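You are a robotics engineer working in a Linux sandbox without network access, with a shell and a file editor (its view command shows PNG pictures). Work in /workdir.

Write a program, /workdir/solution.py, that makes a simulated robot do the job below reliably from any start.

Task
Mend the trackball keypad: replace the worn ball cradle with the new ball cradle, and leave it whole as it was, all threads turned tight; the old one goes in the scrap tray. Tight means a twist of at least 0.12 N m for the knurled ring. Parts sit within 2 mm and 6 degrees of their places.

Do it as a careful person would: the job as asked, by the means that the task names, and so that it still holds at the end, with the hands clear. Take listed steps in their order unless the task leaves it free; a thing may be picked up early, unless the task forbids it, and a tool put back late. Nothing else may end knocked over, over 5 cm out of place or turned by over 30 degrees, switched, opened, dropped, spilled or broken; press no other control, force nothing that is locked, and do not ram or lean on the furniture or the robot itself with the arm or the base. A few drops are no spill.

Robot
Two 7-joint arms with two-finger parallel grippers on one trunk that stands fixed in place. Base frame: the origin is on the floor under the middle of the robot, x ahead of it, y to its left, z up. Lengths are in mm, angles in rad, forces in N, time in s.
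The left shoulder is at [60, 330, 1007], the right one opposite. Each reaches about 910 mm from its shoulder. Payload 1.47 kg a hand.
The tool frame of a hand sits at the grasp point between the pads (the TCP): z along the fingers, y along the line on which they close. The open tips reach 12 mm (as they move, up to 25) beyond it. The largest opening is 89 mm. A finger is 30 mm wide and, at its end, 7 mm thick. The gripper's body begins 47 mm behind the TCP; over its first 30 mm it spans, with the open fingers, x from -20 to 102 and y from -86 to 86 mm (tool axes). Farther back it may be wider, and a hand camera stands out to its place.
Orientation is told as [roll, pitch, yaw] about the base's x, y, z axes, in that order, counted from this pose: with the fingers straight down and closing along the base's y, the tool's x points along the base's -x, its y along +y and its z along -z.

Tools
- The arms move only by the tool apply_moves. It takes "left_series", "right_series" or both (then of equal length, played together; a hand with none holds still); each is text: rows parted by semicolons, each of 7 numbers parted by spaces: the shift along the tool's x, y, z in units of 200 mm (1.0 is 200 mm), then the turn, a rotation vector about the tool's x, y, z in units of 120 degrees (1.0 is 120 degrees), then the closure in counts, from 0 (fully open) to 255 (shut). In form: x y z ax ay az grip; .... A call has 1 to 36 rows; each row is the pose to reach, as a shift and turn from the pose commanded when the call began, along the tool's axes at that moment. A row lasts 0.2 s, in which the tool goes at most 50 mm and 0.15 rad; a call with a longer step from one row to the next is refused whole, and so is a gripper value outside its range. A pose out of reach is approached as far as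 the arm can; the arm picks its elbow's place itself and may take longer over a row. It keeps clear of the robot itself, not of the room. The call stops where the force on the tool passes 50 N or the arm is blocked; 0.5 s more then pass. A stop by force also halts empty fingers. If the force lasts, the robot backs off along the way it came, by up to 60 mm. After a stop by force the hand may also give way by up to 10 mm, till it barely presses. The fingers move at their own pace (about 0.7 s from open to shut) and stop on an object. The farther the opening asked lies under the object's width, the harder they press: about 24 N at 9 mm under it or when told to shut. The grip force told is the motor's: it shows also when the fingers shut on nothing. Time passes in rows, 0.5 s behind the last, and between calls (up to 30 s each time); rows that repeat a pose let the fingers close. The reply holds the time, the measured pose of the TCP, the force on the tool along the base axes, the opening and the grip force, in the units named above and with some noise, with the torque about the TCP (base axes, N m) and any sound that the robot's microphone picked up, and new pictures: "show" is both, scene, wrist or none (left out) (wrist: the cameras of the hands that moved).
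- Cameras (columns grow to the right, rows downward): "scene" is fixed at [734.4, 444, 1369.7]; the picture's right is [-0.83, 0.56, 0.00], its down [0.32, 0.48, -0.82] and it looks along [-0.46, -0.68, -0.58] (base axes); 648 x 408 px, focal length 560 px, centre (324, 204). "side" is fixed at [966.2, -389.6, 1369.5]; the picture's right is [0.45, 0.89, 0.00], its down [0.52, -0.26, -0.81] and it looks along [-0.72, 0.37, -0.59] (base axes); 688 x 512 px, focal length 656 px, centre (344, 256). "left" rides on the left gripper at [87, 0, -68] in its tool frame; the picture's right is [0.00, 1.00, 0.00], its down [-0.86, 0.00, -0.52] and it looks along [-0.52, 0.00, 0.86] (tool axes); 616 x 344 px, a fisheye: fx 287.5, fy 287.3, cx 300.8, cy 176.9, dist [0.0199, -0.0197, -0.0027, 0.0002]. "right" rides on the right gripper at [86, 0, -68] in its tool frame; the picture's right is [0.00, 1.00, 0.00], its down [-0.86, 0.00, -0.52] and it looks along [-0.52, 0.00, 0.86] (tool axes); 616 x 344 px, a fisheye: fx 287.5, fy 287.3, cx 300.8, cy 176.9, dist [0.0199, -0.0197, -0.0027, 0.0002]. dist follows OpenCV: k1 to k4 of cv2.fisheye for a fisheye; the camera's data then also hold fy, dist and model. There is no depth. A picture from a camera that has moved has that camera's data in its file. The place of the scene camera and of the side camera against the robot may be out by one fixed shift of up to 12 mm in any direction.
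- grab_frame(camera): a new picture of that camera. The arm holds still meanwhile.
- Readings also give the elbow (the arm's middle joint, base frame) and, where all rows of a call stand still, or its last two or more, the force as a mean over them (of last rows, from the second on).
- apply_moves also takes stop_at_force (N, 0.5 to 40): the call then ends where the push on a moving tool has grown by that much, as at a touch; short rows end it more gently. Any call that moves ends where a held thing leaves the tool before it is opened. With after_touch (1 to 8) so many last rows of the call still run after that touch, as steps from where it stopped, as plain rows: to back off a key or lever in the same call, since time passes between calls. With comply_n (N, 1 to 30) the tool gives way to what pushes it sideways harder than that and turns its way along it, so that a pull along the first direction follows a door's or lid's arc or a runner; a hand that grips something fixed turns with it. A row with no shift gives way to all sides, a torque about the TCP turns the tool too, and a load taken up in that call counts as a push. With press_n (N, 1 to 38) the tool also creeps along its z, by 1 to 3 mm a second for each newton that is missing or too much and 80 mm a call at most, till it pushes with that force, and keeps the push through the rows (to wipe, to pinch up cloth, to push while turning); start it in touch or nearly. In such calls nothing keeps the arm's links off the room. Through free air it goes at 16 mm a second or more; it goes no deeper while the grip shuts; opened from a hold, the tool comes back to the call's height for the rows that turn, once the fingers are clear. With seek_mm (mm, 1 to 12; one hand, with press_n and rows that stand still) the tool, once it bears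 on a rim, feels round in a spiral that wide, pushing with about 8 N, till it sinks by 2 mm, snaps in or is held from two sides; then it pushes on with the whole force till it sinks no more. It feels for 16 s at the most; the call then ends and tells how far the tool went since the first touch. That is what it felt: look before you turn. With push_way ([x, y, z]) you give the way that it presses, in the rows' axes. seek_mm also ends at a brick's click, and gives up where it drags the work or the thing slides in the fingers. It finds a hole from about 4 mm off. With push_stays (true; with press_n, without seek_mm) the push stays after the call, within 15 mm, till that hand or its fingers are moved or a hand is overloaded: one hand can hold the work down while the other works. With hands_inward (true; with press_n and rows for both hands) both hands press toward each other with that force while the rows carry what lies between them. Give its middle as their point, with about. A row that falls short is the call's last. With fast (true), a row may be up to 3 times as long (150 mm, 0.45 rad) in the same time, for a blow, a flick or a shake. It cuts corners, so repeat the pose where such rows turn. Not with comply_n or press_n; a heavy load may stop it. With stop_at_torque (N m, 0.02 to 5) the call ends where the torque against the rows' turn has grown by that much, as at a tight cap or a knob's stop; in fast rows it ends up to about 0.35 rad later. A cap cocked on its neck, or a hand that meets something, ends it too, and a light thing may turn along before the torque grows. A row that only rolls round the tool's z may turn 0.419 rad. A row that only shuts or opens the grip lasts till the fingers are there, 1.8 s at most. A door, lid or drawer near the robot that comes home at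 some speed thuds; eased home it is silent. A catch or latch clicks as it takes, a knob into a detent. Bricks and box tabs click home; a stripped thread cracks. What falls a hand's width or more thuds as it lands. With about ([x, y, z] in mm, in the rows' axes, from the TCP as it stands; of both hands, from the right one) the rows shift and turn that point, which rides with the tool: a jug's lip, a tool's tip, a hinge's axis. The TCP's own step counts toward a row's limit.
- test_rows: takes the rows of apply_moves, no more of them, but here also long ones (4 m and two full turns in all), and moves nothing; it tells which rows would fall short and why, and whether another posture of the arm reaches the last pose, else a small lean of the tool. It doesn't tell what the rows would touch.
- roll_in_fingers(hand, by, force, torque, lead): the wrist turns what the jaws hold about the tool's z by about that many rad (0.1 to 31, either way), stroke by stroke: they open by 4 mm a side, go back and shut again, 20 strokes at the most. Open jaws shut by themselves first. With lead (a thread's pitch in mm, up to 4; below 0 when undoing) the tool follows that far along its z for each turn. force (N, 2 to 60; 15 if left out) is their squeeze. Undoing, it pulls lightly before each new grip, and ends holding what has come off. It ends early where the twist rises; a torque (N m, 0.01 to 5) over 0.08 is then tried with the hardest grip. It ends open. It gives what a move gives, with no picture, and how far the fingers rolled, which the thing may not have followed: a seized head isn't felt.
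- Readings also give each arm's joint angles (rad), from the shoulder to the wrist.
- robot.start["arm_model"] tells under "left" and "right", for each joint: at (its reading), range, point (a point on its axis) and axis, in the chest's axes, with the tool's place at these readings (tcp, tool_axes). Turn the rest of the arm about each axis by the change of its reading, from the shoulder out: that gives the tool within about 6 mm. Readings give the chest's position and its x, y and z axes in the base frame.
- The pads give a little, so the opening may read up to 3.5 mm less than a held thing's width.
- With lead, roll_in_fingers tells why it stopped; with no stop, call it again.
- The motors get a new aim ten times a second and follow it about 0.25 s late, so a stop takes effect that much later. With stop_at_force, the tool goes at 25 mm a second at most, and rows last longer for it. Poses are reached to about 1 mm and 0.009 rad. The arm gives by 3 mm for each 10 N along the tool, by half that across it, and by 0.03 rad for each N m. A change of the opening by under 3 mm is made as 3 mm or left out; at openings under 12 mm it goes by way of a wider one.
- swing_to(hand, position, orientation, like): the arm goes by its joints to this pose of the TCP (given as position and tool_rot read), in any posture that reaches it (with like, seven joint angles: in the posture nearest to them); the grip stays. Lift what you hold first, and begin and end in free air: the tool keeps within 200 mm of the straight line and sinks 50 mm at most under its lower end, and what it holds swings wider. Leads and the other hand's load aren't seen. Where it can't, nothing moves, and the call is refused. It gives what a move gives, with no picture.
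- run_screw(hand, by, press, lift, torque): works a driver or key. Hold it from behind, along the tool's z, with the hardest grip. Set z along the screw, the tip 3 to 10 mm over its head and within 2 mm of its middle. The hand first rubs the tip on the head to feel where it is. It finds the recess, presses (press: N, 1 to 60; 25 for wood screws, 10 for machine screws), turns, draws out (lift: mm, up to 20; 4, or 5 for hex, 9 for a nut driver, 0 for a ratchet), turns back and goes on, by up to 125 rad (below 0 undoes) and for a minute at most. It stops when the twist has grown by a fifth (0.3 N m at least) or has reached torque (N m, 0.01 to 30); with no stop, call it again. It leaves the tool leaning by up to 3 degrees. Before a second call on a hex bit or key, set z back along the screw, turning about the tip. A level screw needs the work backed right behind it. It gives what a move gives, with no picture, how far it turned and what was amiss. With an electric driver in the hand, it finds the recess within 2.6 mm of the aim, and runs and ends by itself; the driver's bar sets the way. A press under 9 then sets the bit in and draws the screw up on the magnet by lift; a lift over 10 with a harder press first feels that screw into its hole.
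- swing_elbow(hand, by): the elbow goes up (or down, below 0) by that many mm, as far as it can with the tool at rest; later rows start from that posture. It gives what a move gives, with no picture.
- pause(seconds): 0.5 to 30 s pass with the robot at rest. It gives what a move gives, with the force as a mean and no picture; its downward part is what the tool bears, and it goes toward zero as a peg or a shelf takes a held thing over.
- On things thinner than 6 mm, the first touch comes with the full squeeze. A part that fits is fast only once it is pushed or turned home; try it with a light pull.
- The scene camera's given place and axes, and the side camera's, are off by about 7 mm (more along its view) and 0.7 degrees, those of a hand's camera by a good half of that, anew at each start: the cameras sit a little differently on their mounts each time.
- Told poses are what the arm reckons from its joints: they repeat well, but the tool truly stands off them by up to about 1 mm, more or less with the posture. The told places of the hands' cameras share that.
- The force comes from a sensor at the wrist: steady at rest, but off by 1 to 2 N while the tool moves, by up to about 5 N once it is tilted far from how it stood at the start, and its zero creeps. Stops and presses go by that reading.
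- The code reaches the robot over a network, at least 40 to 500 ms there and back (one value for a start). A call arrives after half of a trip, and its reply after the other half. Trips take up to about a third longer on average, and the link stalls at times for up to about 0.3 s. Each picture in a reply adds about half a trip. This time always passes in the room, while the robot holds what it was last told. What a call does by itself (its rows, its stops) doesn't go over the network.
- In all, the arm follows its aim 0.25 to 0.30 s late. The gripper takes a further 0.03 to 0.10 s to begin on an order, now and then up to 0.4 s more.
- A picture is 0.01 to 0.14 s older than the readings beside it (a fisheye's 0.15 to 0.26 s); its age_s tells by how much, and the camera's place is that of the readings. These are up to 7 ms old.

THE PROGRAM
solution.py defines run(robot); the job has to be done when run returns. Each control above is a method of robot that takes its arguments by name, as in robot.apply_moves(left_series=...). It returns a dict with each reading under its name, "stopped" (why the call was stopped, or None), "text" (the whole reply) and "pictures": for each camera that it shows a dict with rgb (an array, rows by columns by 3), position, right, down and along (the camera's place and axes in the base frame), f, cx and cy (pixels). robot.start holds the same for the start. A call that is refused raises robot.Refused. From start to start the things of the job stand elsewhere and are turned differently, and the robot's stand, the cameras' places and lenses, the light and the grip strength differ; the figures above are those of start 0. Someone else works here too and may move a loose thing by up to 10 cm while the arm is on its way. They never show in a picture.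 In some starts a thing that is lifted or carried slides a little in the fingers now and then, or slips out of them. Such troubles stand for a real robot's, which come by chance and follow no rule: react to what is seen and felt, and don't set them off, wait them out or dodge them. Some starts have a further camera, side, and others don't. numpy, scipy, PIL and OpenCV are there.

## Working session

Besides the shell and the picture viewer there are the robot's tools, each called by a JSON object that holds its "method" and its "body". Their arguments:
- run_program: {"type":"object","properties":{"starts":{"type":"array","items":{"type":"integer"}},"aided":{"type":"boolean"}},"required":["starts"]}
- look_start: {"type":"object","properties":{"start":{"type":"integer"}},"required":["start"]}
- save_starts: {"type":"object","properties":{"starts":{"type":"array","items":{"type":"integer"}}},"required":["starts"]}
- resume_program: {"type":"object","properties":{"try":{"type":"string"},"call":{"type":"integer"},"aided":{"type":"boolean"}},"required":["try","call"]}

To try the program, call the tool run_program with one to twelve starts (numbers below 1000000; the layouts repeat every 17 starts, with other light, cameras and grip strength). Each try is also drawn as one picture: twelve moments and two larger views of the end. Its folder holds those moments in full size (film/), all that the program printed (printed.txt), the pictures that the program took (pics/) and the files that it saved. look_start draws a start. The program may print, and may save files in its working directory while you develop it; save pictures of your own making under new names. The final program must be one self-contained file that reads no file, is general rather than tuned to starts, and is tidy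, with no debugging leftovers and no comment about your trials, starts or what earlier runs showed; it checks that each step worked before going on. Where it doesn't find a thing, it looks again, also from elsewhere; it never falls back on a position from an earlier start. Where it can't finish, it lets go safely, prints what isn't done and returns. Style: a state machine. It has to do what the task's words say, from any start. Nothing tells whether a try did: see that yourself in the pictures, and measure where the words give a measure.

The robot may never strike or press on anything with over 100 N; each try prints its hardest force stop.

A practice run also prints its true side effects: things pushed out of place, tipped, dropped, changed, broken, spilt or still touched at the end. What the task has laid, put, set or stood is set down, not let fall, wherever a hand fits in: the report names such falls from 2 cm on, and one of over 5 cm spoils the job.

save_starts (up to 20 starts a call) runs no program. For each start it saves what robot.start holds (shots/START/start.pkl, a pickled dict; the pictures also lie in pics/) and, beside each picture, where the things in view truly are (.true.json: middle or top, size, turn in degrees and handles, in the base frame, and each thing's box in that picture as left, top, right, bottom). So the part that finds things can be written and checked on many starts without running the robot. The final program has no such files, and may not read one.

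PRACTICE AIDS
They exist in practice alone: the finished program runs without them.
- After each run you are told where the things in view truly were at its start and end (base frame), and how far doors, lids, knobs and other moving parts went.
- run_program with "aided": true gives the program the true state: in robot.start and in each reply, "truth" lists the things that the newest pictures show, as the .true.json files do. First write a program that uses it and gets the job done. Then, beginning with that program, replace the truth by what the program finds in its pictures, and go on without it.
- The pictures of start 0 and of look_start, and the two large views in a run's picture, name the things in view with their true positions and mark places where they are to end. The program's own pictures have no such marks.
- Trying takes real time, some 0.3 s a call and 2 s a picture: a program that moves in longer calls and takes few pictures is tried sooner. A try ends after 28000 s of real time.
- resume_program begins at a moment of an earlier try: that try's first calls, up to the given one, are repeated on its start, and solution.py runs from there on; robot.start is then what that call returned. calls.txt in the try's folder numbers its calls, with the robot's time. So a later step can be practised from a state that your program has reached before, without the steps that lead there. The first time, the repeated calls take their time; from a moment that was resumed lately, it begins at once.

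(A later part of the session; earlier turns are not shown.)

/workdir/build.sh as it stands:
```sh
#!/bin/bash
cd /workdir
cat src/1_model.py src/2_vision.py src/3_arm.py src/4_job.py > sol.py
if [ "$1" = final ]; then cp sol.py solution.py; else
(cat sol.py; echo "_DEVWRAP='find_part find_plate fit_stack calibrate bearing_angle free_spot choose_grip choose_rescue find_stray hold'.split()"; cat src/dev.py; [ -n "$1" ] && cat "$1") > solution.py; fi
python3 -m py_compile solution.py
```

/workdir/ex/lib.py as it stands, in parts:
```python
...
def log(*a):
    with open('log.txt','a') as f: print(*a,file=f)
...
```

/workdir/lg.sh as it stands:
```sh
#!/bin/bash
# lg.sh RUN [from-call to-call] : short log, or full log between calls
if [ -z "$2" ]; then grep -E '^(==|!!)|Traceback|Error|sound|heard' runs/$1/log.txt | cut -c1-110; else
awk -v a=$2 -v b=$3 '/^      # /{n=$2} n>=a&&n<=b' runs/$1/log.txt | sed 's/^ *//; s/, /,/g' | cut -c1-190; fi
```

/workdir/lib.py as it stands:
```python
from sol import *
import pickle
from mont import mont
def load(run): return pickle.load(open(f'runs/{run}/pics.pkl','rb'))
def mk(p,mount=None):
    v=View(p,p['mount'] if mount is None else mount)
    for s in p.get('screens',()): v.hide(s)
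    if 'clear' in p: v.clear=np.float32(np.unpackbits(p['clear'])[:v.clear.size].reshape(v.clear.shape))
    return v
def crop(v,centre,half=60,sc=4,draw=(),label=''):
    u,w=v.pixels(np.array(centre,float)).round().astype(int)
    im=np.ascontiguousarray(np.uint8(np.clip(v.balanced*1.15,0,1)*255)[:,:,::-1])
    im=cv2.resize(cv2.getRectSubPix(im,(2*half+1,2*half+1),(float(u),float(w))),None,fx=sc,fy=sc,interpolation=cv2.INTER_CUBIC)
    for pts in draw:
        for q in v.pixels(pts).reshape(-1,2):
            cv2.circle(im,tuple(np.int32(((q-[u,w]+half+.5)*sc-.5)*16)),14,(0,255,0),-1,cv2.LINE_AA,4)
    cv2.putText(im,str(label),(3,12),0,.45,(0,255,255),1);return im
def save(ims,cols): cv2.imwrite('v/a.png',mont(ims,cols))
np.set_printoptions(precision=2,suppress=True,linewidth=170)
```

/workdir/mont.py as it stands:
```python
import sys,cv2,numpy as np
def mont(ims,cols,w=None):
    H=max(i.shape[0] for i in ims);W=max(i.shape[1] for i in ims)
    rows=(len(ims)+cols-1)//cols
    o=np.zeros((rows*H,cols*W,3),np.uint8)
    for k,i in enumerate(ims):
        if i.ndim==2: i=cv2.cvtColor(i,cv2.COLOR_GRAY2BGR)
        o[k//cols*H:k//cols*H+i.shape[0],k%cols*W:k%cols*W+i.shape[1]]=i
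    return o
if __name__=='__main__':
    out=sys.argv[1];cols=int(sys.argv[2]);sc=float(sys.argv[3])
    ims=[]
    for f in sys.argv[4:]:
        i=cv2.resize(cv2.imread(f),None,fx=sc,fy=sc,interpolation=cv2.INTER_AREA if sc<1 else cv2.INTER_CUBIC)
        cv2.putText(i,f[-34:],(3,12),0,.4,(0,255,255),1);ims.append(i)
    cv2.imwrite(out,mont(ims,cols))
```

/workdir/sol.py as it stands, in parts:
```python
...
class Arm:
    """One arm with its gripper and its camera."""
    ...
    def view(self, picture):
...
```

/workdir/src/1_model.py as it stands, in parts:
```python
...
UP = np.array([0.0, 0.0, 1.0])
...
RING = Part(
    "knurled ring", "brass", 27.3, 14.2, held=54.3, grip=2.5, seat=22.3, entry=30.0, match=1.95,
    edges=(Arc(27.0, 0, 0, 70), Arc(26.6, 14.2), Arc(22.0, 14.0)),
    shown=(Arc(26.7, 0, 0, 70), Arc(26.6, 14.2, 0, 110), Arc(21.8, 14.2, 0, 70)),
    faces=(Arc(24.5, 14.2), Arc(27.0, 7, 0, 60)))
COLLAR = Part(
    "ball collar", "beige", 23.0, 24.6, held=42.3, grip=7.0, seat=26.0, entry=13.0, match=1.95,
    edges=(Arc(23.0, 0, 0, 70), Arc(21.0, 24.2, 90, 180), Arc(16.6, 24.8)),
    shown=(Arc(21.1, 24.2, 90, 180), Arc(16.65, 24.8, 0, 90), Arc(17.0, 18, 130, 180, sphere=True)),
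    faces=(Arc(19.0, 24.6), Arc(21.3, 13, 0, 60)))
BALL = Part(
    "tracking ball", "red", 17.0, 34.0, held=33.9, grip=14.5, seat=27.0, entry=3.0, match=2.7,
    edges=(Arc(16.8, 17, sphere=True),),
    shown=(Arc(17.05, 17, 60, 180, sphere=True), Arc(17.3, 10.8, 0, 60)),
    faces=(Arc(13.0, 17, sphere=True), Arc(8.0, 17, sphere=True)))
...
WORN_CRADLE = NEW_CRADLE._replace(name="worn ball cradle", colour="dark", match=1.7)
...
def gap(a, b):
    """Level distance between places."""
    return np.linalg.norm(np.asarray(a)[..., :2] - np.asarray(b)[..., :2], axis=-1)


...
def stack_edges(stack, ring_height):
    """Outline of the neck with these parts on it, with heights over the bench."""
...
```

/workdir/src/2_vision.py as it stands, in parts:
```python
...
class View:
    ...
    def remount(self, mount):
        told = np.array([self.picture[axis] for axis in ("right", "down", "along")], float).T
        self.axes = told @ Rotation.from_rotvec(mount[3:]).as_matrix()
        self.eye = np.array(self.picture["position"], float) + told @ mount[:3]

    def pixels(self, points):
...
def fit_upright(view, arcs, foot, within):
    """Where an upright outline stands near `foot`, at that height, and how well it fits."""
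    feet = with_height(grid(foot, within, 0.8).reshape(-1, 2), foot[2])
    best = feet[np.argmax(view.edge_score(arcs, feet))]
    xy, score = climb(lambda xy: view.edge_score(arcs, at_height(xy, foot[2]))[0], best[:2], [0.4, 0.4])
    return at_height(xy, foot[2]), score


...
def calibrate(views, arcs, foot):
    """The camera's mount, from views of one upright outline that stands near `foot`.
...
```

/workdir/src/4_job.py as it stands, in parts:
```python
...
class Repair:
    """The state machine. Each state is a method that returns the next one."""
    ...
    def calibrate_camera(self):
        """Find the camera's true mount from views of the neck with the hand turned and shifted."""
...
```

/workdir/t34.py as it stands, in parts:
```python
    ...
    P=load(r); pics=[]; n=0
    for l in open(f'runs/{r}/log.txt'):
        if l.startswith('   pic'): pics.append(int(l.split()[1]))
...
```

{"method": "run_program", "body": {"starts": [35,37,40,41,42], "aided": true}}

```text
start 35: the program ran to its end; ended at 675 s after 312 calls; force stops 0; side effects: none; picture: runs/023_start35/film.png
truly, at the start (base frame, mm): trackball keypad middle [585.0, -13.0, 814.0], turned -74.0 degrees; ball cradle middle [450.0, -310.0, 808.0], turned 62.0 degrees; tracking ball middle [590.0, -74.0, 844.0], turned -74.0 degrees; ball collar middle [590.0, -74.0, 838.0], turned -74.0 degrees; knurled ring middle [590.0, -74.0, 825.0], turned -74.0 degrees; scrap tray inside top [444.0, 30.0, 804.0], turned 88.0 degrees; dummy spring middle [485.0, -395.0, 814.0], turned -90.0 degrees; scrap tray middle [444.0, 30.0, 809.0], turned 88.0 degrees; parts dish middle [580.0, -195.0, 809.0], turned -90.0 degrees; giant switch housing middle [485.0, -475.0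, 812.0], turned -87.0 degrees; electric screwdriver middle [545.0, 257.0, 808.0], turned -10.0 degrees; contact leaf middle [585.0, -431.0, 819.0], turned -90.0 degrees; slotted holder middle [585.0, -455.0, 806.0], turned -90.0 degrees; light module middle [585.0, -481.0, 819.0], turned -90.0 degrees; switch opener lever middle [751.0, -40.0, 1016.0], turned to 60.0 degrees (shut 60.0, open 0.0); water jug middle [550.0, 440.0, 884.0], turned 90.0 degrees
truly, at the end (base frame, mm): trackball keypad middle [585.0, -13.0, 814.0], turned -73.0 degrees; ball cradle middle [591.0, -73.0, 830.0], turned 48.0 degrees; tracking ball middle [591.0, -73.0, 844.0], turned -73.0 degrees; ball collar middle [591.0, -73.0, 838.0], turned -62.0 degrees; knurled ring middle [591.0, -74.0, 825.0], turned 49.0 degrees; worn ball cradle middle [444.0, 30.0, 812.0], turned -84.0 degrees; scrap tray inside top [444.0, 30.0, 804.0], turned 88.0 degrees; water jug middle [550.0, 440.0, 884.0], turned 90.0 degrees; giant switch housing middle [485.0, -475.0, 812.0], turned -87.0 degrees; dummy spring middle [485.0, -395.0, 814.0], turned -90.0 degrees; lamp plinth middle [540.0, -590.0, 810.0], turned -90.0 degrees; light module middle [585.0, -481.0, 819.0], turned -90.0 degrees; contact leaf middle [585.0, -431.0, 819.0], turned -90.0 degrees; slotted holder middle [585.0, -455.0, 806.0], turned -90.0 degrees; electric screwdriver middle [545.0, 257.0, 808.0], turned -10.0 degrees
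truly, parts that move: switch opener lever turns from 60 (shut) to 0 (open) degrees: 60 at the start, 60 to 60 on the way, 60 at the end
unscrew: the views of the keypad don't agree
DROP cradle 16/29 z 808.0 tilt 0 off 21 neck 125
insert: dropped
DROP collar 2/18 z 812.0 tilt 0 off 33 neck 166
insert: dropped
DROP d ring 6/11 z 816.0 tilt 19 off 32 neck 61
insert: dropped
The ring is tight at 0.22 N m.
The keypad is mended, and the worn cradle is in the scrap tray.

start 37: the program ran to its end; ended at 883 s after 392 calls; force stops 0; side effects: none; picture: runs/023_start37/film.png
truly, at the start (base frame, mm): trackball keypad middle [643.0, -25.0, 814.0], turned -91.0 degrees; ball cradle middle [683.0, -288.0, 808.0], turned 39.0 degrees; tracking ball middle [630.0, -85.0, 844.0], turned -91.0 degrees; ball collar middle [630.0, -85.0, 838.0], turned -91.0 degrees; knurled ring middle [630.0, -85.0, 825.0], turned -91.0 degrees; scrap tray inside top [585.0, 155.0, 804.0], turned -90.0 degrees; scrap tray middle [585.0, 155.0, 809.0], turned -90.0 degrees; electric screwdriver middle [645.0, 257.0, 808.0], turned -10.0 degrees; dummy spring middle [585.0, -395.0, 814.0], turned -90.0 degrees; parts dish middle [680.0, -195.0, 809.0], turned -90.0 degrees; water jug middle [650.0, 440.0, 884.0], turned 90.0 degrees; giant switch housing middle [585.0, -475.0, 812.0], turned -87.0 degrees; switch opener lever middle [851.0, -40.0, 1016.0], turned to 60.0 degrees (shut 60.0, open 0.0); contact leaf middle [685.0, -431.0, 819.0], turned -90.0 degrees
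truly, at the end (base frame, mm): trackball keypad middle [643.0, -26.0, 814.0], turned -92.0 degrees; ball cradle middle [629.0, -86.0, 830.0], turned -91.0 degrees; tracking ball middle [629.0, -86.0, 844.0], turned -100.0 degrees; ball collar middle [629.0, -86.0, 838.0], turned 178.0 degrees; knurled ring middle [689.0, -372.0, 807.0], turned 83.0 degrees; worn ball cradle middle [588.0, 155.0, 812.0], turned -101.0 degrees; scrap tray inside top [585.0, 155.0, 804.0], turned -90.0 degrees; giant switch housing middle [585.0, -475.0, 812.0], turned -87.0 degrees; dummy spring middle [585.0, -395.0, 814.0], turned -90.0 degrees; water jug middle [650.0, 440.0, 884.0], turned 90.0 degrees
truly, parts that move: switch opener lever turns from 60 (shut) to 0 (open) degrees: 60 at the start, 60 to 60 on the way, 60 at the end
DROP cradle 15/22 z 819.0 tilt 24 off 46 neck 96
insert: dropped
rescue: the fingers met something beside the new ball cradle
DROP collar 16/20 z 821.0 tilt 24 off 60 neck 79
insert: dropped
DROP d ring 4/12 z 807.0 tilt 0 off 27 neck 83
insert: dropped
fetch: the fingers met something beside the knurled ring
fetch: the fingers met something beside the knurled ring
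fetch: the fingers met something beside the knurled ring
fetch: the fingers met something beside the knurled ring
fetch: the fingers met something beside the knurled ring
fetch: the fingers met something beside the knurled ring
fetch: the fingers met something beside the knurled ring
fetch: the fingers met something beside the knurled ring
fetch: the fingers met something beside the knurled ring
fetch: the fingers met something beside the knurled ring
Not done: the knurled ring to the keypad's neck.
Not done: tightening the ring.

start 40: the program ran to its end; ended at 848 s after 380 calls; force stops 0; side effects: none; picture: runs/023_start40/film.png
truly, at the start (base frame, mm): trackball keypad middle [582.0, 71.0, 814.0], turned -85.0 degrees; ball cradle middle [580.0, -172.0, 808.0], turned -165.0 degrees; tracking ball middle [576.0, 10.0, 844.0], turned -85.0 degrees; ball collar middle [576.0, 10.0, 838.0], turned -85.0 degrees; knurled ring middle [576.0, 10.0, 825.0], turned -85.0 degrees; scrap tray inside top [585.0, 255.0, 804.0], turned -90.0 degrees; dummy spring middle [585.0, -295.0, 814.0], turned -90.0 degrees; parts dish middle [680.0, -95.0, 809.0], turned -90.0 degrees; scrap tray middle [585.0, 255.0, 809.0], turned -90.0 degrees; giant switch housing middle [585.0, -375.0, 812.0], turned -87.0 degrees; electric screwdriver middle [645.0, 357.0, 808.0], turned -10.0 degrees; contact leaf middle [685.0, -331.0, 819.0], turned -90.0 degrees; slotted holder middle [685.0, -355.0, 806.0], turned -90.0 degrees; light module middle [685.0, -381.0, 819.0], turned -90.0 degrees; switch opener lever middle [851.0, 60.0, 1016.0], turned to 60.0 degrees (shut 60.0, open 0.0)
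truly, at the end (base frame, mm): trackball keypad middle [582.0, 71.0, 814.0], turned -85.0 degrees; ball cradle middle [575.0, 11.0, 830.0], turned 156.0 degrees; tracking ball middle [575.0, 11.0, 844.0], turned -91.0 degrees; ball collar middle [576.0, 11.0, 838.0], turned -90.0 degrees; knurled ring middle [575.0, 11.0, 825.0], turned -120.0 degrees; worn ball cradle middle [588.0, 255.0, 812.0], turned -61.0 degrees; scrap tray inside top [585.0, 255.0, 804.0], turned -90.0 degrees; giant switch housing middle [585.0, -375.0, 812.0], turned -87.0 degrees; water jug middle [650.0, 540.0, 884.0], turned 90.0 degrees; dummy spring middle [585.0, -295.0, 814.0], turned -90.0 degrees
truly, parts that move: switch opener lever turns from 60 (shut) to 0 (open) degrees: 60 at the start, 60 to 60 on the way, 60 at the end
DROP cradle 13/20 z 816.0 tilt 31 off 13 neck 60
insert: dropped
DROP collar 6/25 z 812.0 tilt 0 off 29 neck 197
insert: dropped
DROP d ring 9/11 z 807.0 tilt 180 off 89 neck 89
insert: dropped
The ring is tight at 0.21 N m.
The keypad is mended, and the worn cradle is in the scrap tray.

start 41: the program ran to its end; ended at 661 s after 285 calls; force stops 0; side effects: none; picture: runs/023_start41/film.png
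truly, at the start (base frame, mm): trackball keypad middle [508.0, 66.0, 814.0], turned -85.0 degrees; ball cradle middle [479.0, -117.0, 808.0], turned -33.0 degrees; tracking ball middle [501.0, 5.0, 844.0], turned -85.0 degrees; ball collar middle [501.0, 5.0, 838.0], turned -85.0 degrees; knurled ring middle [501.0, 5.0, 825.0], turned -85.0 degrees; scrap tray inside top [485.0, 255.0, 804.0], turned -90.0 degrees; scrap tray middle [485.0, 255.0, 809.0], turned -90.0 degrees; parts dish middle [580.0, -95.0, 809.0], turned -90.0 degrees; dummy spring middle [485.0, -295.0, 814.0], turned -90.0 degrees; electric screwdriver middle [545.0, 357.0, 808.0], turned -10.0 degrees; switch opener lever middle [751.0, 60.0, 1016.0], turned to 60.0 degrees (shut 60.0, open 0.0); giant switch housing middle [485.0, -375.0, 812.0], turned -87.0 degrees; contact leaf middle [585.0, -331.0, 819.0], turned -90.0 degrees
truly, at the end (base frame, mm): trackball keypad middle [509.0, 66.0, 814.0], turned -85.0 degrees; ball cradle middle [502.0, 6.0, 830.0], turned -84.0 degrees; tracking ball middle [502.0, 6.0, 844.0], turned -95.0 degrees; ball collar middle [502.0, 6.0, 838.0], turned -84.0 degrees; knurled ring middle [508.0, -62.0, 807.0], turned 104.0 degrees; worn ball cradle middle [488.0, 257.0, 812.0], turned -69.0 degrees; scrap tray inside top [486.0, 255.0, 804.0], turned -90.0 degrees; water jug middle [550.0, 540.0, 884.0], turned 90.0 degrees; giant switch housing middle [485.0, -375.0, 812.0], turned -87.0 degrees; lamp plinth middle [540.0, -490.0, 810.0], turned -90.0 degrees; dummy spring middle [485.0, -295.0, 814.0], turned -90.0 degrees; electric screwdriver middle [545.0, 357.0, 808.0], turned -10.0 degrees; light module middle [585.0, -381.0, 819.0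], turned -90.0 degrees; scrap tray middle [486.0, 255.0, 809.0], turned -90.0 degrees; contact leaf middle [585.0, -331.0, 819.0], turned -90.0 degrees; slotted holder middle [585.0, -355.0, 806.0], turned -90.0 degrees
truly, parts that move: switch opener lever turns from 60 (shut) to 0 (open) degrees: 60 at the start, 60 to 60 on the way, 60 at the end
DROP cradle 3/14 z 808.0 tilt 0 off 40 neck 126
insert: dropped
DROP collar 4/29 z 812.0 tilt 0 off 31 neck 258
insert: dropped
DROP d ring 16/22 z 807.0 tilt 0 off 29 neck 68
insert: dropped
rescue: the fingers didn't find the knurled ring
rescue: the fingers didn't find the knurled ring
rescue: the fingers didn't find the knurled ring
rescue: the fingers didn't find the knurled ring
rescue: the fingers didn't find the knurled ring
rescue: the fingers didn't find the knurled ring
Not done: the knurled ring to the keypad's neck.
Not done: tightening the ring.

start 42: the program ran to its end; ended at 847 s after 341 calls; force stops 0; side effects: none; picture: runs/023_start42/film.png
truly, at the start (base frame, mm): trackball keypad middle [472.0, -57.0, 814.0], turned -97.0 degrees; ball cradle middle [403.0, -260.0, 808.0], turned 22.0 degrees; tracking ball middle [453.0, -115.0, 844.0], turned -97.0 degrees; ball collar middle [453.0, -115.0, 838.0], turned -97.0 degrees; knurled ring middle [453.0, -115.0, 825.0], turned -97.0 degrees; scrap tray inside top [435.0, 105.0, 804.0], turned -90.0 degrees; scrap tray middle [435.0, 105.0, 809.0], turned -90.0 degrees; electric screwdriver middle [495.0, 207.0, 808.0], turned -10.0 degrees; parts dish middle [530.0, -245.0, 809.0], turned -90.0 degrees; dummy spring middle [435.0, -445.0, 814.0], turned -90.0 degrees; switch opener lever middle [701.0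, -90.0, 1016.0], turned to 60.0 degrees (shut 60.0, open 0.0); water jug middle [500.0, 390.0, 884.0], turned 90.0 degrees; contact leaf middle [535.0, -481.0, 819.0], turned -90.0 degrees; giant switch housing middle [435.0, -525.0, 812.0], turned -87.0 degrees; keyboard switch middle [670.0, -309.0, 812.0], turned -84.0 degrees; keyboard switch middle [671.0, -345.0, 812.0], turned -89.0 degrees
truly, at the end (base frame, mm): trackball keypad middle [472.0, -57.0, 814.0], turned -97.0 degrees; ball cradle middle [453.0, -116.0, 830.0], turned 25.0 degrees; tracking ball middle [453.0, -116.0, 844.0], turned -98.0 degrees; ball collar middle [453.0, -116.0, 838.0], turned -131.0 degrees; knurled ring middle [453.0, -116.0, 825.0], turned 27.0 degrees; worn ball cradle middle [436.0, 104.0, 812.0], turned -110.0 degrees; scrap tray inside top [435.0, 105.0, 804.0], turned -90.0 degrees; water jug middle [500.0, 390.0, 884.0], turned 90.0 degrees; dummy spring middle [435.0, -445.0, 814.0], turned -90.0 degrees; giant switch housing middle [435.0, -525.0, 812.0], turned -87.0 degrees; contact leaf middle [535.0, -481.0, 819.0], turned -90.0 degrees; light module middle [535.0, -531.0, 819.0], turned -90.0 degrees; slotted holder middle [535.0, -505.0, 806.0], turned -90.0 degrees; lamp plinth middle [490.0, -640.0, 810.0], turned -90.0 degrees; electric screwdriver middle [495.0, 207.0, 808.0], turned -10.0 degrees; parts dish middle [530.0, -245.0, 809.0], turned -90.0 degrees
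truly, parts that move: switch opener lever turns from 60 (shut) to 0 (open) degrees: 60 at the start, 60 to 60 on the way, 60 at the end
DROP cradle 8/17 z 817.0 tilt 35 off 27 neck 92
insert: dropped
insert: the new ball cradle has slid in the fingers
DROP collar 13/23 z 826.0 tilt 0 off 29 neck 109
insert: dropped
DROP d ring 2/11 z 807.0 tilt 0 off 26 neck 95
insert: dropped
The ring is tight at 0.21 N m.
The keypad is mended, and the worn cradle is in the scrap tray.
```

```bash
cd /workdir && awk '/DROP knurled/{n++} n>=1' runs/023_start37/log.txt | grep -v "   pic" | sed 's/^ *//; s/, /,/g' | cut -c1-170 | head -64; echo; awk '/DROP knurled/{n++} n>=1' runs/023_start41/log.txt | grep -E "choose_rescue|find_stray|TRUE|!!| w [0-4]" | sed 's/^ *//; s/, /,/g; s/ J \[[^]]*\]//' | cut -c1-170 | head -30; grep calibrate runs/023*/log.txt
```

```text
DROP knurled ring ([590.0,-159.0,807.0],102.0,0)
!! TROUBLE dropped call 259
== recover knurled ring right call 259 t 589.9
# 260 r [602.7,-135.8,897.8] [0.001,0.002,0.086] F [0.1,0.4,0.0] Tz 0.02 w 58.0 J [0.01,0.44,0.4,1.69,-0.19,1.05,-2.76]  
== rescue knurled ring right call 260 t 590.9
# 261 r [602.9,-135.4,932.9] [0.004,0.0,-1.309] F [0.2,0.2,0.2] Tz 0.02 w 65.9 J [0.17,0.39,0.2,1.64,-0.09,1.12,-1.43]  
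# 262 r [603.0,-136.1,932.8] [0.005,0.002,-0.609] F [0.3,0.3,0.1] Tz 0.02 w 65.9 J [0.13,0.39,0.26,1.64,-0.1,1.12,-2.12]  
# 263 r [603.1,-135.8,932.7] [-0.002,0.002,0.09] F [0.3,0.2,-0.2] Tz 0.02 w 65.9 J [0.04,0.41,0.36,1.63,-0.16,1.13,-2.79]  
find_stray .. knurled ring [603.2,-135.88,799.62] 90 support -> ([589.13,-159.03,807.42] [-0.03,0.05,1.0])
choose_rescue knurled ring [589.13,-159.03,807.42] [-0.03,0.05,1.0] -> (. [589.13,-159.03,802.82] -1.24 0.00)
# 264 r [589.0,-159.3,932.0] [0.0,0.002,-1.239] F [-0.1,0.4,-0.2] Tz 0.01 w 65.9 J [0.15,0.32,0.19,1.74,-0.07,1.09,-1.55]  
# 265 r [589.0,-158.8,825.4] [-0.002,0.002,-1.239] F [0.2,0.4,0.3] Tz 0.03 w 65.9 J [0.15,0.46,0.18,1.86,-0.1,0.83,-1.52]  
# 266 r [589.2,-158.8,825.6] [0.0,0.0,-1.239] F [0.5,0.7,0.4] Tz 0.03 w 54.4 J [0.15,0.46,0.18,1.86,-0.11,0.83,-1.52]  
hold knurled ring [589.34,-159.36,800.33] [-0.03,0.05,1.0] -> None
TRUE knurled ring [590.0,-159.0,832.0] 102.0 0
# 267 r [588.9,-158.9,850.8] [-0.002,0.002,-1.239] F [0.2,0.2,-0.7] Tz 0.02 w 54.4 J [0.15,0.42,0.18,1.84,-0.1,0.89,-1.52]  
== set_down knurled ring right call 267 t 614.5
free_spot [589.02,-159.41,825.52] (.) False -> [688.0,-372.0,799.62]
TRUE knurled ring [590.0,-159.0,850.0] 102.0 0
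# 268 r [589.2,-158.9,868.6] [0.0,0.002,-1.239] F [0.0,0.2,-0.8] Tz 0.02 w 54.4 J [0.14,0.39,0.19,1.83,-0.09,0.93,-1.53]  
TRUE knurled ring [688.0,-373.0,850.0] 83.0 0
# 269 r [687.7,-372.2,868.8] [0.0,-0.002,-1.573] F [0.2,0.4,-0.7] Tz 0.03 w 54.4 J [-0.1,0.63,0.05,1.44,-0.04,1.07,-1.61]  
# 270 r [687.7,-372.1,868.9] [0.0,-0.002,-1.573] F [0.2,0.5,-0.7] Tz 0.03 w 54.4 J [-0.1,0.63,0.05,1.44,-0.04,1.07,-1.61]  
TRUE knurled ring [688.0,-372.0,814.0] 83.0 0
# 271 r [687.8,-371.7,832.7] [0.0,-0.002,-1.573] F [-0.1,0.2,-0.5] Tz 0.03 w 54.4 J [-0.08,0.68,0.02,1.48,-0.02,0.99,-1.62]  
TRUE knurled ring [689.0,-372.0,807.0] 83.0 0
# 272 r [687.9,-371.6,825.5] [0.0,-0.002,-1.573] F [-0.1,0.5,0.6] Tz 0.02 w 54.4 J [-0.08,0.69,0.02,1.48,-0.02,0.98,-1.62] stopped in row 13: F 
# 273 r [688.0,-371.6,825.5] [0.0,-0.002,-1.573] F [0.2,0.2,0.2] Tz 0.03 w 64.1 J [-0.08,0.69,0.02,1.48,-0.02,0.98,-1.62]  
== rescue knurled ring right call 273 t 629.9
# 274 r [687.9,-371.8,899.5] [0.0,-0.002,-1.573] F [0.0,0.3,0.1] Tz 0.03 w 67.3 J [-0.09,0.6,0.03,1.4,-0.02,1.14,-1.62]  
# 275 r [678.8,-256.0,933.1] [0.0,0.002,-1.536] F [0.3,0.4,0.2] Tz 0.03 w 67.3 J [0.06,0.56,0.08,1.38,-0.04,1.21,-1.46]  
# 276 r [678.4,-256.2,932.4] [0.002,0.002,-0.829] F [0.2,0.4,0.0] Tz 0.03 w 67.3 J [-0.03,0.56,0.2,1.38,-0.11,1.21,-2.13]  
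# 277 r [678.3,-256.2,932.1] [0.004,0.0,-0.128] F [0.2,0.4,0.0] Tz 0.03 w 67.0 J [-0.12,0.58,0.33,1.38,-0.18,1.22,-2.79]  
find_stray .. knurled ring [688.0,-372.0,799.62] 90 support -> ([687.02,-371.68,808.24] [0.01,-0.01,1.0])
== fetch knurled ring right call 277 t 638.3
# 278 r [679.5,-371.8,898.7] [0.0,-0.005,-0.314] F [0.4,0.6,0.2] Tz 0.04 w 67.3 J [-0.26,0.58,0.26,1.46,-0.16,1.12,-2.8]  
# 279 r [686.8,-371.6,872.1] [-0.002,-0.005,-0.314] F [0.1,0.4,0.2] Tz 0.03 w 67.0 J [-0.26,0.64,0.26,1.45,-0.18,1.08,-2.79]  
# 280 r [686.9,-371.6,872.3] [0.002,0.002,-0.314] F [0.2,0.3,0.1] Tz 0.04 w 67.3 J [-0.26,0.64,0.26,1.44,-0.17,1.09,-2.8]  
find_part knurled ring [686.96,-371.59,799.62] 130 support -> [687.54,-372.77,799.62]
choose_grip knurled ring [687.54,-372.77,799.62] [629.14,-86.28,799.62] -> (0.25 0.25 0.00)
# 281 r [686.6,-372.3,898.5] [0.002,0.002,-0.313] F [0.2,0.5,0.0] Tz 0.03 w 67.0 J [-0.26,0.62,0.26,1.4,-0.16,1.15,-2.8]  
# 282 r [629.0,-86.3,898.6] [0.0,0.0,0.152] F [0.3,0.3,-0.2] Tz 0.04 w 67.3 J [0.1,0.6,0.41,1.46,-0.25,1.14,-2.74]  
find_plate keypad [643.23,-26.73,4.68] 120 799.62 -> [648.23,-23.73,4.68]
fit_stack (new ball cradle tracking ball ball collar) [634.14,-83.28,799.62] -> ([629.16,-86.75,799.62] 18.00 1.96)
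# 283 r [679.4,-372.9,898.7] [0.002,-0.002,-0.314] F [0.2,0.8,0.1] Tz 0.02 w 67.3 J [-0.26,0.58,0.26,1.45,-0.16,1.13,-2.8]  
# 284 r [687.6,-372.4,872.8] [0.0,-0.001,-0.316] F [0.1,0.6,0.2] Tz 0.03 w 67.0 J [-0.26,0.64,0.26,1.44,-0.17,1.09,-2.8]  
# 285 r [687.8,-372.4,873.2] [0.0,-0.001,-0.316] F [0.1,0.6,0.2] Tz 0.04 w 67.3 J [-0.26,0.64,0.26,1.44,-0.17,1.09,-2.8]  
find_part knurled ring [687.54,-372.77,799.62] 130 support -> [687.28,-372.77,799.62]
# 286 r [687.7,-372.4,873.2] [0.0,-0.001,-0.316] F [0.2,0.5,0.0] Tz 0.04 w 67.0 J [-0.26,0.64,0.26,1.44,-0.17,1.09,-2.8]  
# 287 r [687.7,-373.2,831.7] [-0.002,-0.002,-0.314] F [0.5,0.6,0.7] Tz 0.05 w 67.3 J [-0.23,0.69,0.21,1.48,-0.16,0.99,-2.8] stopped in row 13: F 
!! TROUBLE the fingers met something beside the knurled ring call 287
== recover knurled ring right call 287 t 660.0
# 288 r [687.1,-372.9,899.3] [0.0,-0.002,-0.316] F [0.2,0.4,0.0] Tz 0.03 w 67.3 J [-0.24,0.61,0.23,1.4,-0.15,1.14,-2.81]  
== rescue knurled ring right call 288 t 661.7
# 289 r [679.2,-255.7,932.3] [0.0,-0.002,-1.529] F [0.2,0.6,0.0] Tz 0.03 w 67.3 J [0.07,0.56,0.07,1.37,-0.04,1.21,-1.47]  
# 290 r [679.6,-255.8,932.3] [0.002,-0.002,-0.831] F [0.0,0.6,0.2] Tz 0.03 w 67.0 J [-0.02,0.56,0.2,1.37,-0.11,1.21,-2.13]  
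# 291 r [679.5,-256.3,932.9] [0.002,-0.004,-0.136] F [0.3,0.6,0.0] Tz 0.03 w 67.3 J [-0.11,0.58,0.32,1.38,-0.18,1.22,-2.79]  
find_stray .. knurled ring [687.28,-372.77,799.62] 90 support -> ([687.12,-372.27,807.81] [0.01,-0.01,1.0])
== fetch knurled ring right call 291 t 669.6
# 292 r [679.3,-372.4,898.7] [0.002,-0.003,-0.32] F [0.6,0.0,0.0] Tz 0.03 w 67.3 J [-0.26,0.58,0.26,1.45,-0.15,1.12,-2.8]  
# 293 r [687.2,-372.3,872.5] [0.0,-0.002,-0.32] F [0.3,0.4,0.0] Tz 0.04 w 67.0 J [-0.25,0.64,0.25,1.44,-0.17,1.08,-2.79]  
# 294 r [687.3,-372.3,872.8] [0.0,-0.003,-0.32] F [0.3,0.5,0.0] Tz 0.04 w 67.0 J [-0.25,0.64,0.25,1.44,-0.17,1.08,-2.79]  
find_part knurled ring [687.04,-372.23,799.62] 130 support -> [687.59,-372.62,799.62]
choose_grip knurled ring [687.59,-372.62,799.62] [629.16,-86.75,799.62] -> (0.25 0.25 0.00)

!! TROUBLE dropped call 233
find_stray .. knurled ring [507.62,-33.01,799.94] 90 support -> ([509.58,-61.59,807.44] [-0.05,0.0,1.0])
choose_rescue knurled ring [509.58,-61.59,807.44] [-0.05,0.0,1.0] -> (. [509.58,-61.59,820.94] -0.81 0.00)
# 240 r [509.0,-61.4,843.8] [-0.002,0.005,-0.811] F [0.2,-0.2,0.3] Tz -0.02 w 44.3  
!! TROUBLE the fingers didn't find the knurled ring call 240
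# 241 r [509.3,-61.6,899.1] [-0.002,0.005,-0.811] F [-0.2,-0.2,0.1] Tz -0.02 w 44.3  
find_stray .. knurled ring [509.58,-61.59,799.94] 90 support -> ([509.7,-61.83,806.98] [-0.02,-0.02,1.0])
choose_rescue knurled ring [509.7,-61.83,806.98] [-0.02,-0.02,1.0] -> (. [509.7,-61.83,820.94] -1.21 0.00)
# 247 r [509.6,-61.9,843.9] [0.002,0.0,-1.217] F [0.2,-0.1,0.3] Tz -0.02 w 44.3  
!! TROUBLE the fingers didn't find the knurled ring call 247
# 248 r [509.5,-62.2,899.1] [0.002,0.0,-1.217] F [0.1,-0.1,0.1] Tz -0.02 w 44.3  
find_stray .. knurled ring [509.7,-61.83,799.94] 90 support -> ([509.69,-61.81,807.05] [-0.06,-0.0,1.0])
choose_rescue knurled ring [509.69,-61.81,807.05] [-0.06,-0.0,1.0] -> (. [517.02,-65.02,820.94] -0.41 0.00)
# 254 r [517.0,-64.8,843.7] [-0.001,0.003,-0.41] F [0.0,0.1,0.6] Tz -0.01 w 44.3  
!! TROUBLE the fingers didn't find the knurled ring call 254
# 255 r [516.6,-64.7,899.2] [-0.001,0.003,-0.41] F [-0.2,-0.3,0.2] Tz -0.02 w 44.3  
find_stray .. knurled ring [509.69,-61.81,799.94] 90 support -> ([509.92,-61.64,806.67] [-0.08,-0.0,1.0])
choose_rescue knurled ring [509.92,-61.64,806.67] [-0.08,-0.0,1.0] -> (. [509.92,-61.64,820.94] -1.71 0.00)
# 261 r [510.1,-61.8,843.6] [-0.004,0.002,-1.714] F [-0.1,0.0,0.5] Tz -0.01 w 44.3  
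!! TROUBLE the fingers didn't find the knurled ring call 261
# 262 r [509.7,-61.6,899.7] [-0.002,0.002,-1.714] F [0.1,-0.1,0.3] Tz -0.02 w 44.3  
find_stray .. knurled ring [509.92,-61.64,799.94] 90 support -> ([509.66,-61.76,807.24] [-0.06,0.01,1.0])
choose_rescue knurled ring [509.66,-61.76,807.24] [-0.06,0.01,1.0] -> (. [509.66,-61.76,820.94] 0.73 0.00)
# 270 l [509.9,-61.6,844.5] [-0.004,0.002,0.735] F [0.2,0.4,-0.2] Tz 0.02 w 44.1  
!! TROUBLE the fingers didn't find the knurled ring call 270
# 271 l [510.7,-61.4,899.9] [-0.005,0.002,0.735] F [0.1,0.7,-0.4] Tz 0.01 w 44.1  
# 272 l [310.4,469.0,1124.1] [0.003,0.002,0.757] F [0.1,0.6,-0.1] Tz 0.01 w 44.1  
find_stray .. knurled ring [509.66,-61.76,799.94] 90 support -> ([509.63,-61.64,808.42] [0.01,-0.02,1.0])
choose_rescue knurled ring [509.63,-61.64,808.42] [0.01,-0.02,1.0] -> (. [509.63,-61.64,820.94] 1.03 0.00)
# 281 l [510.5,-60.5,845.0] [0.003,-0.002,1.035] F [-0.4,0.4,-0.1] Tz 0.02 w 44.1  
runs/023_start35/log.txt:   calibrate .. .. [595.04, -69.66, 799.88] -> ([-1.01, -1.08, 0.04, 0.0, -0.0, -0.0] [590.31, -74.36, 799.88] 2.03)
runs/023_start35/log.txt:   calibrate .. .. [595.04, -69.66, 799.88] -> ([-0.82, -2.06, -0.41, -0.0, -0.0, -0.0] [590.47, -74.02, 799.88] 0.29)
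runs/023_start37/log.txt:   calibrate .. .. [633.58, -84.39, 799.62] -> ([0.26, -1.66, -4.28, -0.0, 0.0, -0.0] [629.28, -84.97, 799.62] 0.71)
runs/023_start40/log.txt:   calibrate .. .. [576.64, 15.67, 800.55] -> ([-1.97, 2.83, 4.81, 0.0, -0.0, 0.01] [576.05, 11.58, 800.55] 0.37)
runs/023_start40/log.txt:   calibrate .. .. [581.2, 13.87, 800.55] -> ([-2.65, -1.91, 4.45, -0.01, 0.0, 0.0] [575.27, 10.21, 800.55] 0.70)
runs/023_start41/log.txt:   calibrate .. .. [504.18, 3.98, 799.94] -> ([1.88, 1.6, 10.87, -0.0, 0.01, -0.01] [502.67, 5.61, 799.94] 0.41)
runs/023_start42/log.txt:   calibrate .. .. [458.79, -113.02, 800.32] -> ([-0.49, -2.29, 8.26, -0.0, 0.01, 0.0] [452.23, -114.02, 800.32] 0.31)
```

```bash
cd /workdir && cat > t35.py <<'E'
from lib import *
import glob,os
for r in sorted(os.path.basename(d) for d in glob.glob('runs/02[123]*')):
    P=load(r); pics=[]; calls=[]
    for l in open(f'runs/{r}/log.txt'):
        if l.startswith('   pic'): pics.append(int(l.split()[1]))
        if l.startswith('   calibrate'):
            idx=pics[-7:]; vs=[mk(P[i],np.zeros(6)) for i in idx]; T=P[idx[-1]]['truth']
            n=eval(l[l.index('['):l.index(']')+1]); n=np.array(n)
            st=[WORN_CRADLE,BALL,COLLAR,RING] if gap(T['knurled ring'][0],n)<15 else [WORN_CRADLE] if gap(T['worn ball cradle'][0],n)<15 else []
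            arcs=stack_edges(st,18); m,f,mis=calibrate(vs,arcs,n); h=UP*np.mean([a.height for a in arcs])
            res=[]
            for v in vs:
                v.remount(m); g=fit_upright(v,arcs,f,2)[0]; res.append(np.abs(v.pixels(g+h)-v.pixels(f+h)).max())
            print(r,P[idx[0]]['cam'],'%.2f'%mis,np.round(res,1),'age',[round(P[i].get('age_s',0),2) for i in idx][:3])
E
python3 t35.py; ./lg.sh 023_start35 8 32 | grep "^#" | sed 's/ F \[.*J/ J/' | cut -c1-120
```

```text
021_start28 right 0.77 [0.3 0.6 0.3 0.1 0.1 0.1 0.8] age [0.17, 0.18, 0.16]
021_start30 right 0.41 [0.4 0.3 0.2 0.1 0.1 0.1 0.4] age [0.23, 0.23, 0.23]
021_start31 right 0.95 [0.2 0.4 0.4 0.7 0.4 0.6 1. ] age [0.22, 0.22, 0.22]
021_start31 left 0.81 [0.3 1.  0.3 1.3 1.6 0.3 0.4] age [0.21, 0.22, 0.22]
021_start32 right 1.00 [0.1 0.5 0.3 0.7 0.2 1.  0.6] age [0.23, 0.24, 0.21]
021_start32 left 0.34 [0.4 0.  0.1 0.2 0.1 0.1 0.3] age [0.16, 0.16, 0.18]
021_start33 right 0.61 [0.3 0.  0.2 0.3 0.1 0.6 0.5] age [0.21, 0.2, 0.2]
022_start34 right 0.46 [0.2 0.1 0.3 0.5 0.2 0.4 0.5] age [0.23, 0.2, 0.24]
022_start36 right 0.86 [0.1 0.8 0.3 0.3 0.1 0.3 0.2] age [0.19, 0.2, 0.2]
022_start38 right 0.46 [0.3 0.2 0.3 0.3 0.2 0.3 0.5] age [0.16, 0.17, 0.18]
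022_start39 right 0.34 [0.1 0.5 0.6 0.9 0.1 0.1 0.5] age [0.21, 0.21, 0.22]
023_start35 right 2.05 [0.9 1.4 0.4 0.2 0.1 0.1 0.2] age [0.21, 0.21, 0.21]
023_start35 right 0.30 [0.1 0.1 0.1 0.1 0.1 0.1 0.3] age [0.18, 0.2, 0.2]
023_start37 right 0.72 [0.7 0.4 0.2 0.2 0.1 0.1 0.7] age [0.22, 0.24, 0.21]
023_start40 right 0.39 [0.3 0.2 0.2 0.3 0.  0.4 0.3] age [0.18, 0.2, 0.2]
023_start40 left 0.75 [0.1 0.3 0.2 0.5 0.4 0.2 0.7] age [0.23, 0.23, 0.25]
023_start41 right 0.43 [0.2 0.3 0.3 0.4 0.3 0.4 0.1] age [0.22, 0.22, 0.2]
023_start42 right 0.29 [0.3 0.3 0.3 0.2 0.1 0.2 0.2] age [0.17, 0.19, 0.18]
# 8 r [522.8,-71.0,1033.5] [-0.002,-0.003,0.262] J [0.03,0.2,0.54,1.64,-0.11,1.33,-2.82]  
# 9 r [523.5,79.2,1033.6] [0.0,0.0,0.47] J [0.36,0.6,0.59,1.11,-0.32,1.52,-2.73]  
# 10 r [522.6,-221.3,1033.0] [0.005,-0.002,-0.016] J [-0.18,-0.02,0.4,1.87,0.01,1.28,-2.9]  
# 11 r [500.5,-103.8,899.5] [0.0,0.002,0.22] J [-0.02,0.18,0.51,2.05,-0.11,0.94,-2.81]  
# 12 r [499.8,-103.6,832.2] [0.002,0.002,0.22] J [0.01,0.3,0.48,2.12,-0.2,0.77,-2.75]  
# 13 r [499.8,-103.6,822.8] [0.0,0.002,0.22] J [0.01,0.32,0.48,2.12,-0.21,0.74,-2.74] stopped in row 17: F 
# 14 r [500.0,-104.0,898.8] [0.002,0.0,0.221] J [-0.02,0.18,0.52,2.05,-0.11,0.93,-2.81]  
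# 15 r [592.8,-71.0,898.7] [0.002,0.001,0.204] J [0.08,0.52,0.47,1.6,-0.25,1.09,-2.74]  
# 16 r [594.8,-69.7,898.8] [0.002,0.001,0.204] J [0.08,0.52,0.47,1.59,-0.25,1.09,-2.74]  
# 17 r [594.7,-69.6,898.4] [-0.002,0.0,-0.447] J [0.16,0.51,0.36,1.59,-0.2,1.08,-2.12]  
# 18 r [594.6,-69.4,899.1] [0.0,0.002,-1.096] J [0.24,0.49,0.26,1.59,-0.14,1.08,-1.51]  
# 19 r [564.4,-70.0,993.1] [0.0,0.0,-1.076] J [0.23,0.33,0.29,1.56,-0.1,1.27,-1.53]  
# 20 r [564.9,-9.6,993.1] [0.0,0.004,0.316] J [0.19,0.48,0.51,1.38,-0.23,1.34,-2.75]  
# 21 r [565.1,-129.6,993.1] [-0.002,-0.003,0.129] J [-0.02,0.25,0.46,1.68,-0.12,1.24,-2.81]  
# 22 r [595.2,-69.3,923.3] [0.0,0.0,0.202] J [0.09,0.5,0.46,1.55,-0.23,1.15,-2.74]  
# 23 r [594.8,-69.4,898.9] [0.0,0.0,0.201] J [0.09,0.52,0.45,1.59,-0.25,1.09,-2.74]  
# 24 r [594.9,-69.3,899.2] [0.0,-0.002,0.201] J [0.09,0.52,0.45,1.59,-0.25,1.09,-2.74]  
# 25 r [595.2,-69.9,898.7] [0.0,0.002,-0.442] J [0.2,0.5,0.31,1.59,-0.17,1.08,-2.14]  
# 26 r [595.2,-69.6,899.1] [0.0,0.003,-1.096] J [0.28,0.49,0.21,1.59,-0.11,1.07,-1.52]  
# 27 r [564.3,-69.7,993.0] [0.004,0.004,-1.075] J [0.27,0.32,0.24,1.56,-0.08,1.26,-1.54]  
# 28 r [565.1,-9.6,992.8] [-0.002,0.001,0.316] J [0.22,0.47,0.46,1.38,-0.21,1.34,-2.77]  
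# 29 r [565.3,-129.9,992.6] [-0.003,-0.004,0.127] J [0.02,0.25,0.4,1.68,-0.11,1.23,-2.82]  
# 30 r [595.2,-69.4,924.5] [0.0,0.002,0.204] J [0.13,0.49,0.41,1.54,-0.21,1.15,-2.76]  
# 31 r [520.5,-74.3,1032.4] [0.0,-0.002,0.255] J [0.08,0.18,0.48,1.66,-0.09,1.32,-2.83]  
# 32 r [590.2,-73.9,899.2] [0.004,-0.001,0.199] J [0.14,0.48,0.38,1.63,-0.19,1.06,-2.77]  
```

```bash
cd /workdir && cat > ex/lag.py <<'E'

_look=Arm.look; _B=[]
def _look2(self,*a,**k):
    v=_look(self,*a,**k); _time.sleep(0.3)
    r=self.robot.grab_frame(camera=self.name); w=self.view(r['pictures'][self.name]); v.late=w
    return v
Arm.look=_look2
_cal=calibrate
def calibrate(views,arcs,foot):
    a=_cal([v.late for v in views],arcs,foot); b=_cal(views,arcs,foot)
    print('early %.2f'%b[2],b[0][:3].round(1),b[1].round(1),'late %.2f'%a[2],a[0][:3].round(1),a[1].round(1),'moved',[round(float(np.linalg.norm(np.subtract(v.picture['position'],v.late.picture['position']))),1) for v in views])
    return a
def unscrew(self):
    for _ in range(3): self.calibrate_camera()
Repair.unscrew=unscrew
E
./build.sh ex/lag.py
```

```text
(no output)
```

{"method": "run_program", "body": {"starts": [35,32], "aided": true}}

```text
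start 35: the program ran to its end; ended at 107 s after 68 calls; force stops 0; side effects: none; picture: runs/024_start35/film.png
truly, at the start (base frame, mm): trackball keypad middle [585.0, -13.0, 814.0], turned -74.0 degrees; ball cradle middle [450.0, -310.0, 808.0], turned 62.0 degrees; tracking ball middle [590.0, -74.0, 844.0], turned -74.0 degrees; ball collar middle [590.0, -74.0, 838.0], turned -74.0 degrees; knurled ring middle [590.0, -74.0, 825.0], turned -74.0 degrees; scrap tray inside top [444.0, 30.0, 804.0], turned 88.0 degrees; dummy spring middle [485.0, -395.0, 814.0], turned -90.0 degrees; scrap tray middle [444.0, 30.0, 809.0], turned 88.0 degrees; parts dish middle [580.0, -195.0, 809.0], turned -90.0 degrees; giant switch housing middle [485.0, -475.0, 812.0], turned -87.0 degrees; electric screwdriver middle [545.0, 257.0, 808.0], turned -10.0 degrees; contact leaf middle [585.0, -431.0, 819.0], turned -90.0 degrees; slotted holder middle [585.0, -455.0, 806.0], turned -90.0 degrees; light module middle [585.0, -481.0, 819.0], turned -90.0 degrees; switch opener lever middle [751.0, -40.0, 1016.0], turned to 60.0 degrees (shut 60.0, open 0.0); water jug middle [550.0, 440.0, 884.0], turned 90.0 degrees
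truly, at the end (base frame, mm): trackball keypad middle [585.0, -13.0, 814.0], turned -74.0 degrees; ball cradle middle [450.0, -310.0, 808.0], turned 62.0 degrees; tracking ball middle [590.0, -74.0, 844.0], turned -74.0 degrees; ball collar middle [590.0, -74.0, 838.0], turned -74.0 degrees; knurled ring middle [590.0, -74.0, 825.0], turned -74.0 degrees; scrap tray inside top [444.0, 30.0, 804.0], turned 88.0 degrees; parts dish middle [580.0, -195.0, 809.0], turned -90.0 degrees; switch opener lever middle [751.0, -40.0, 1016.0], turned to 60.0 degrees (shut 60.0, open 0.0); switch opener middle [760.0, -40.0, 866.0], turned -90.0 degrees; scrap tray middle [444.0, 30.0, 809.0], turned 88.0 degrees; keyboard switch middle [720.0, -259.0, 812.0], turned -84.0 degrees; keyboard switch middle [721.0, -295.0, 812.0], turned -89.0 degrees; rechargeable battery middle [770.0, 134.0, 811.0], turned -90.0 degrees; keyboard switch middle [718.0, -330.0, 812.0], turned -98.0 degrees; switch tray middle [720.0, -330.0, 810.0], turned -90.0 degrees; rechargeable battery middle [772.0, 170.0, 811.0], turned -91.0 degrees
truly, parts that move: switch opener lever turns from 60 (shut) to 0 (open) degrees: 60 at the start, 60 to 60 on the way, 60 at the end
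early 0.23 [-1.2 -1.8  0.3] [590.5 -73.9 799.9] late 0.20 [-1.5 -2.  -0.2] [590.3 -74.  799.9] moved [0.1, 0.0, 0.1, 0.4, 0.1, 0.2, 0.2]
early 0.24 [-0.7 -2.   1.3] [590.5 -74.  799.9] late 0.28 [-0.7 -2.5  0.5] [590.7 -74.  799.9] moved [0.1, 0.1, 0.1, 0.2, 0.1, 0.2, 0.2]
early 0.24 [-1.1 -1.9 -0.1] [590.4 -74.  799.9] late 0.36 [-1.4 -1.6 -0.9] [590.3 -74.1 799.9] moved [0.1, 0.1, 0.1, 0.2, 0.1, 0.2, 0.1]

start 32: the program ran to its end; ended at 104 s after 64 calls; force stops 0; side effects: none; picture: runs/024_start32/film.png
truly, at the start (base frame, mm): trackball keypad middle [677.0, 95.0, 814.0], turned -81.0 degrees; ball cradle middle [601.0, -138.0, 808.0], turned -58.0 degrees; tracking ball middle [675.0, 34.0, 844.0], turned -81.0 degrees; ball collar middle [675.0, 34.0, 838.0], turned -81.0 degrees; knurled ring middle [675.0, 34.0, 825.0], turned -81.0 degrees; scrap tray inside top [585.0, 255.0, 804.0], turned -90.0 degrees; dummy spring middle [585.0, -295.0, 814.0], turned -90.0 degrees; parts dish middle [680.0, -95.0, 809.0], turned -90.0 degrees; giant switch housing middle [585.0, -375.0, 812.0], turned -87.0 degrees; contact leaf middle [685.0, -331.0, 819.0], turned -90.0 degrees; slotted holder middle [685.0, -355.0, 806.0], turned -90.0 degrees; light module middle [685.0, -381.0, 819.0], turned -90.0 degrees; switch opener lever middle [851.0, 60.0, 1016.0], turned to 60.0 degrees (shut 60.0, open 0.0); scrap tray middle [585.0, 255.0, 809.0], turned -90.0 degrees; keyboard switch middle [820.0, -159.0, 812.0], turned -84.0 degrees; keyboard switch middle [821.0, -195.0, 812.0], turned -89.0 degrees
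truly, at the end (base frame, mm): trackball keypad middle [677.0, 95.0, 814.0], turned -81.0 degrees; ball cradle middle [601.0, -138.0, 808.0], turned -58.0 degrees; tracking ball middle [675.0, 34.0, 844.0], turned -81.0 degrees; ball collar middle [675.0, 34.0, 838.0], turned -81.0 degrees; knurled ring middle [675.0, 34.0, 825.0], turned -81.0 degrees; scrap tray inside top [585.0, 255.0, 804.0], turned -90.0 degrees; parts dish middle [680.0, -95.0, 809.0], turned -90.0 degrees; switch opener lever middle [851.0, 60.0, 1016.0], turned to 60.0 degrees (shut 60.0, open 0.0); switch opener middle [860.0, 60.0, 866.0], turned -90.0 degrees; scrap tray middle [585.0, 255.0, 809.0], turned -90.0 degrees; keyboard switch middle [820.0, -159.0, 812.0], turned -84.0 degrees; keyboard switch middle [821.0, -195.0, 812.0], turned -89.0 degrees; rechargeable battery middle [870.0, 234.0, 811.0], turned -90.0 degrees; keyboard switch middle [818.0, -230.0, 812.0], turned -98.0 degrees; switch tray middle [820.0, -230.0, 810.0], turned -90.0 degrees; rechargeable battery middle [872.0, 270.0, 811.0], turned -91.0 degrees
truly, parts that move: switch opener lever turns from 60 (shut) to 0 (open) degrees: 60 at the start, 60 to 60 on the way, 60 at the end
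early 0.78 [-0.3 -3.2 -5. ] [675.4  32.8 800.6] late 0.27 [-0.5 -2.9 -3.8] [674.9  32.7 800.6] moved [0.1, 0.1, 0.2, 0.1, 0.1, 0.3, 0.4]
early 1.86 [ 1.  -3.9 -3.5] [675.3  33.7 800.6] late 0.23 [-0.7 -3.  -3.5] [675.   32.7 800.6] moved [0.2, 0.0, 0.4, 0.2, 0.2, 0.2, 0.3]
early 0.67 [-0.7 -3.2 -4.6] [675.1  33.1 800.6] late 0.44 [-0.8 -3.3 -4.6] [675.   32.7 800.6] moved [0.2, 0.0, 0.1, 0.2, 0.1, 0.3, 0.1]
```

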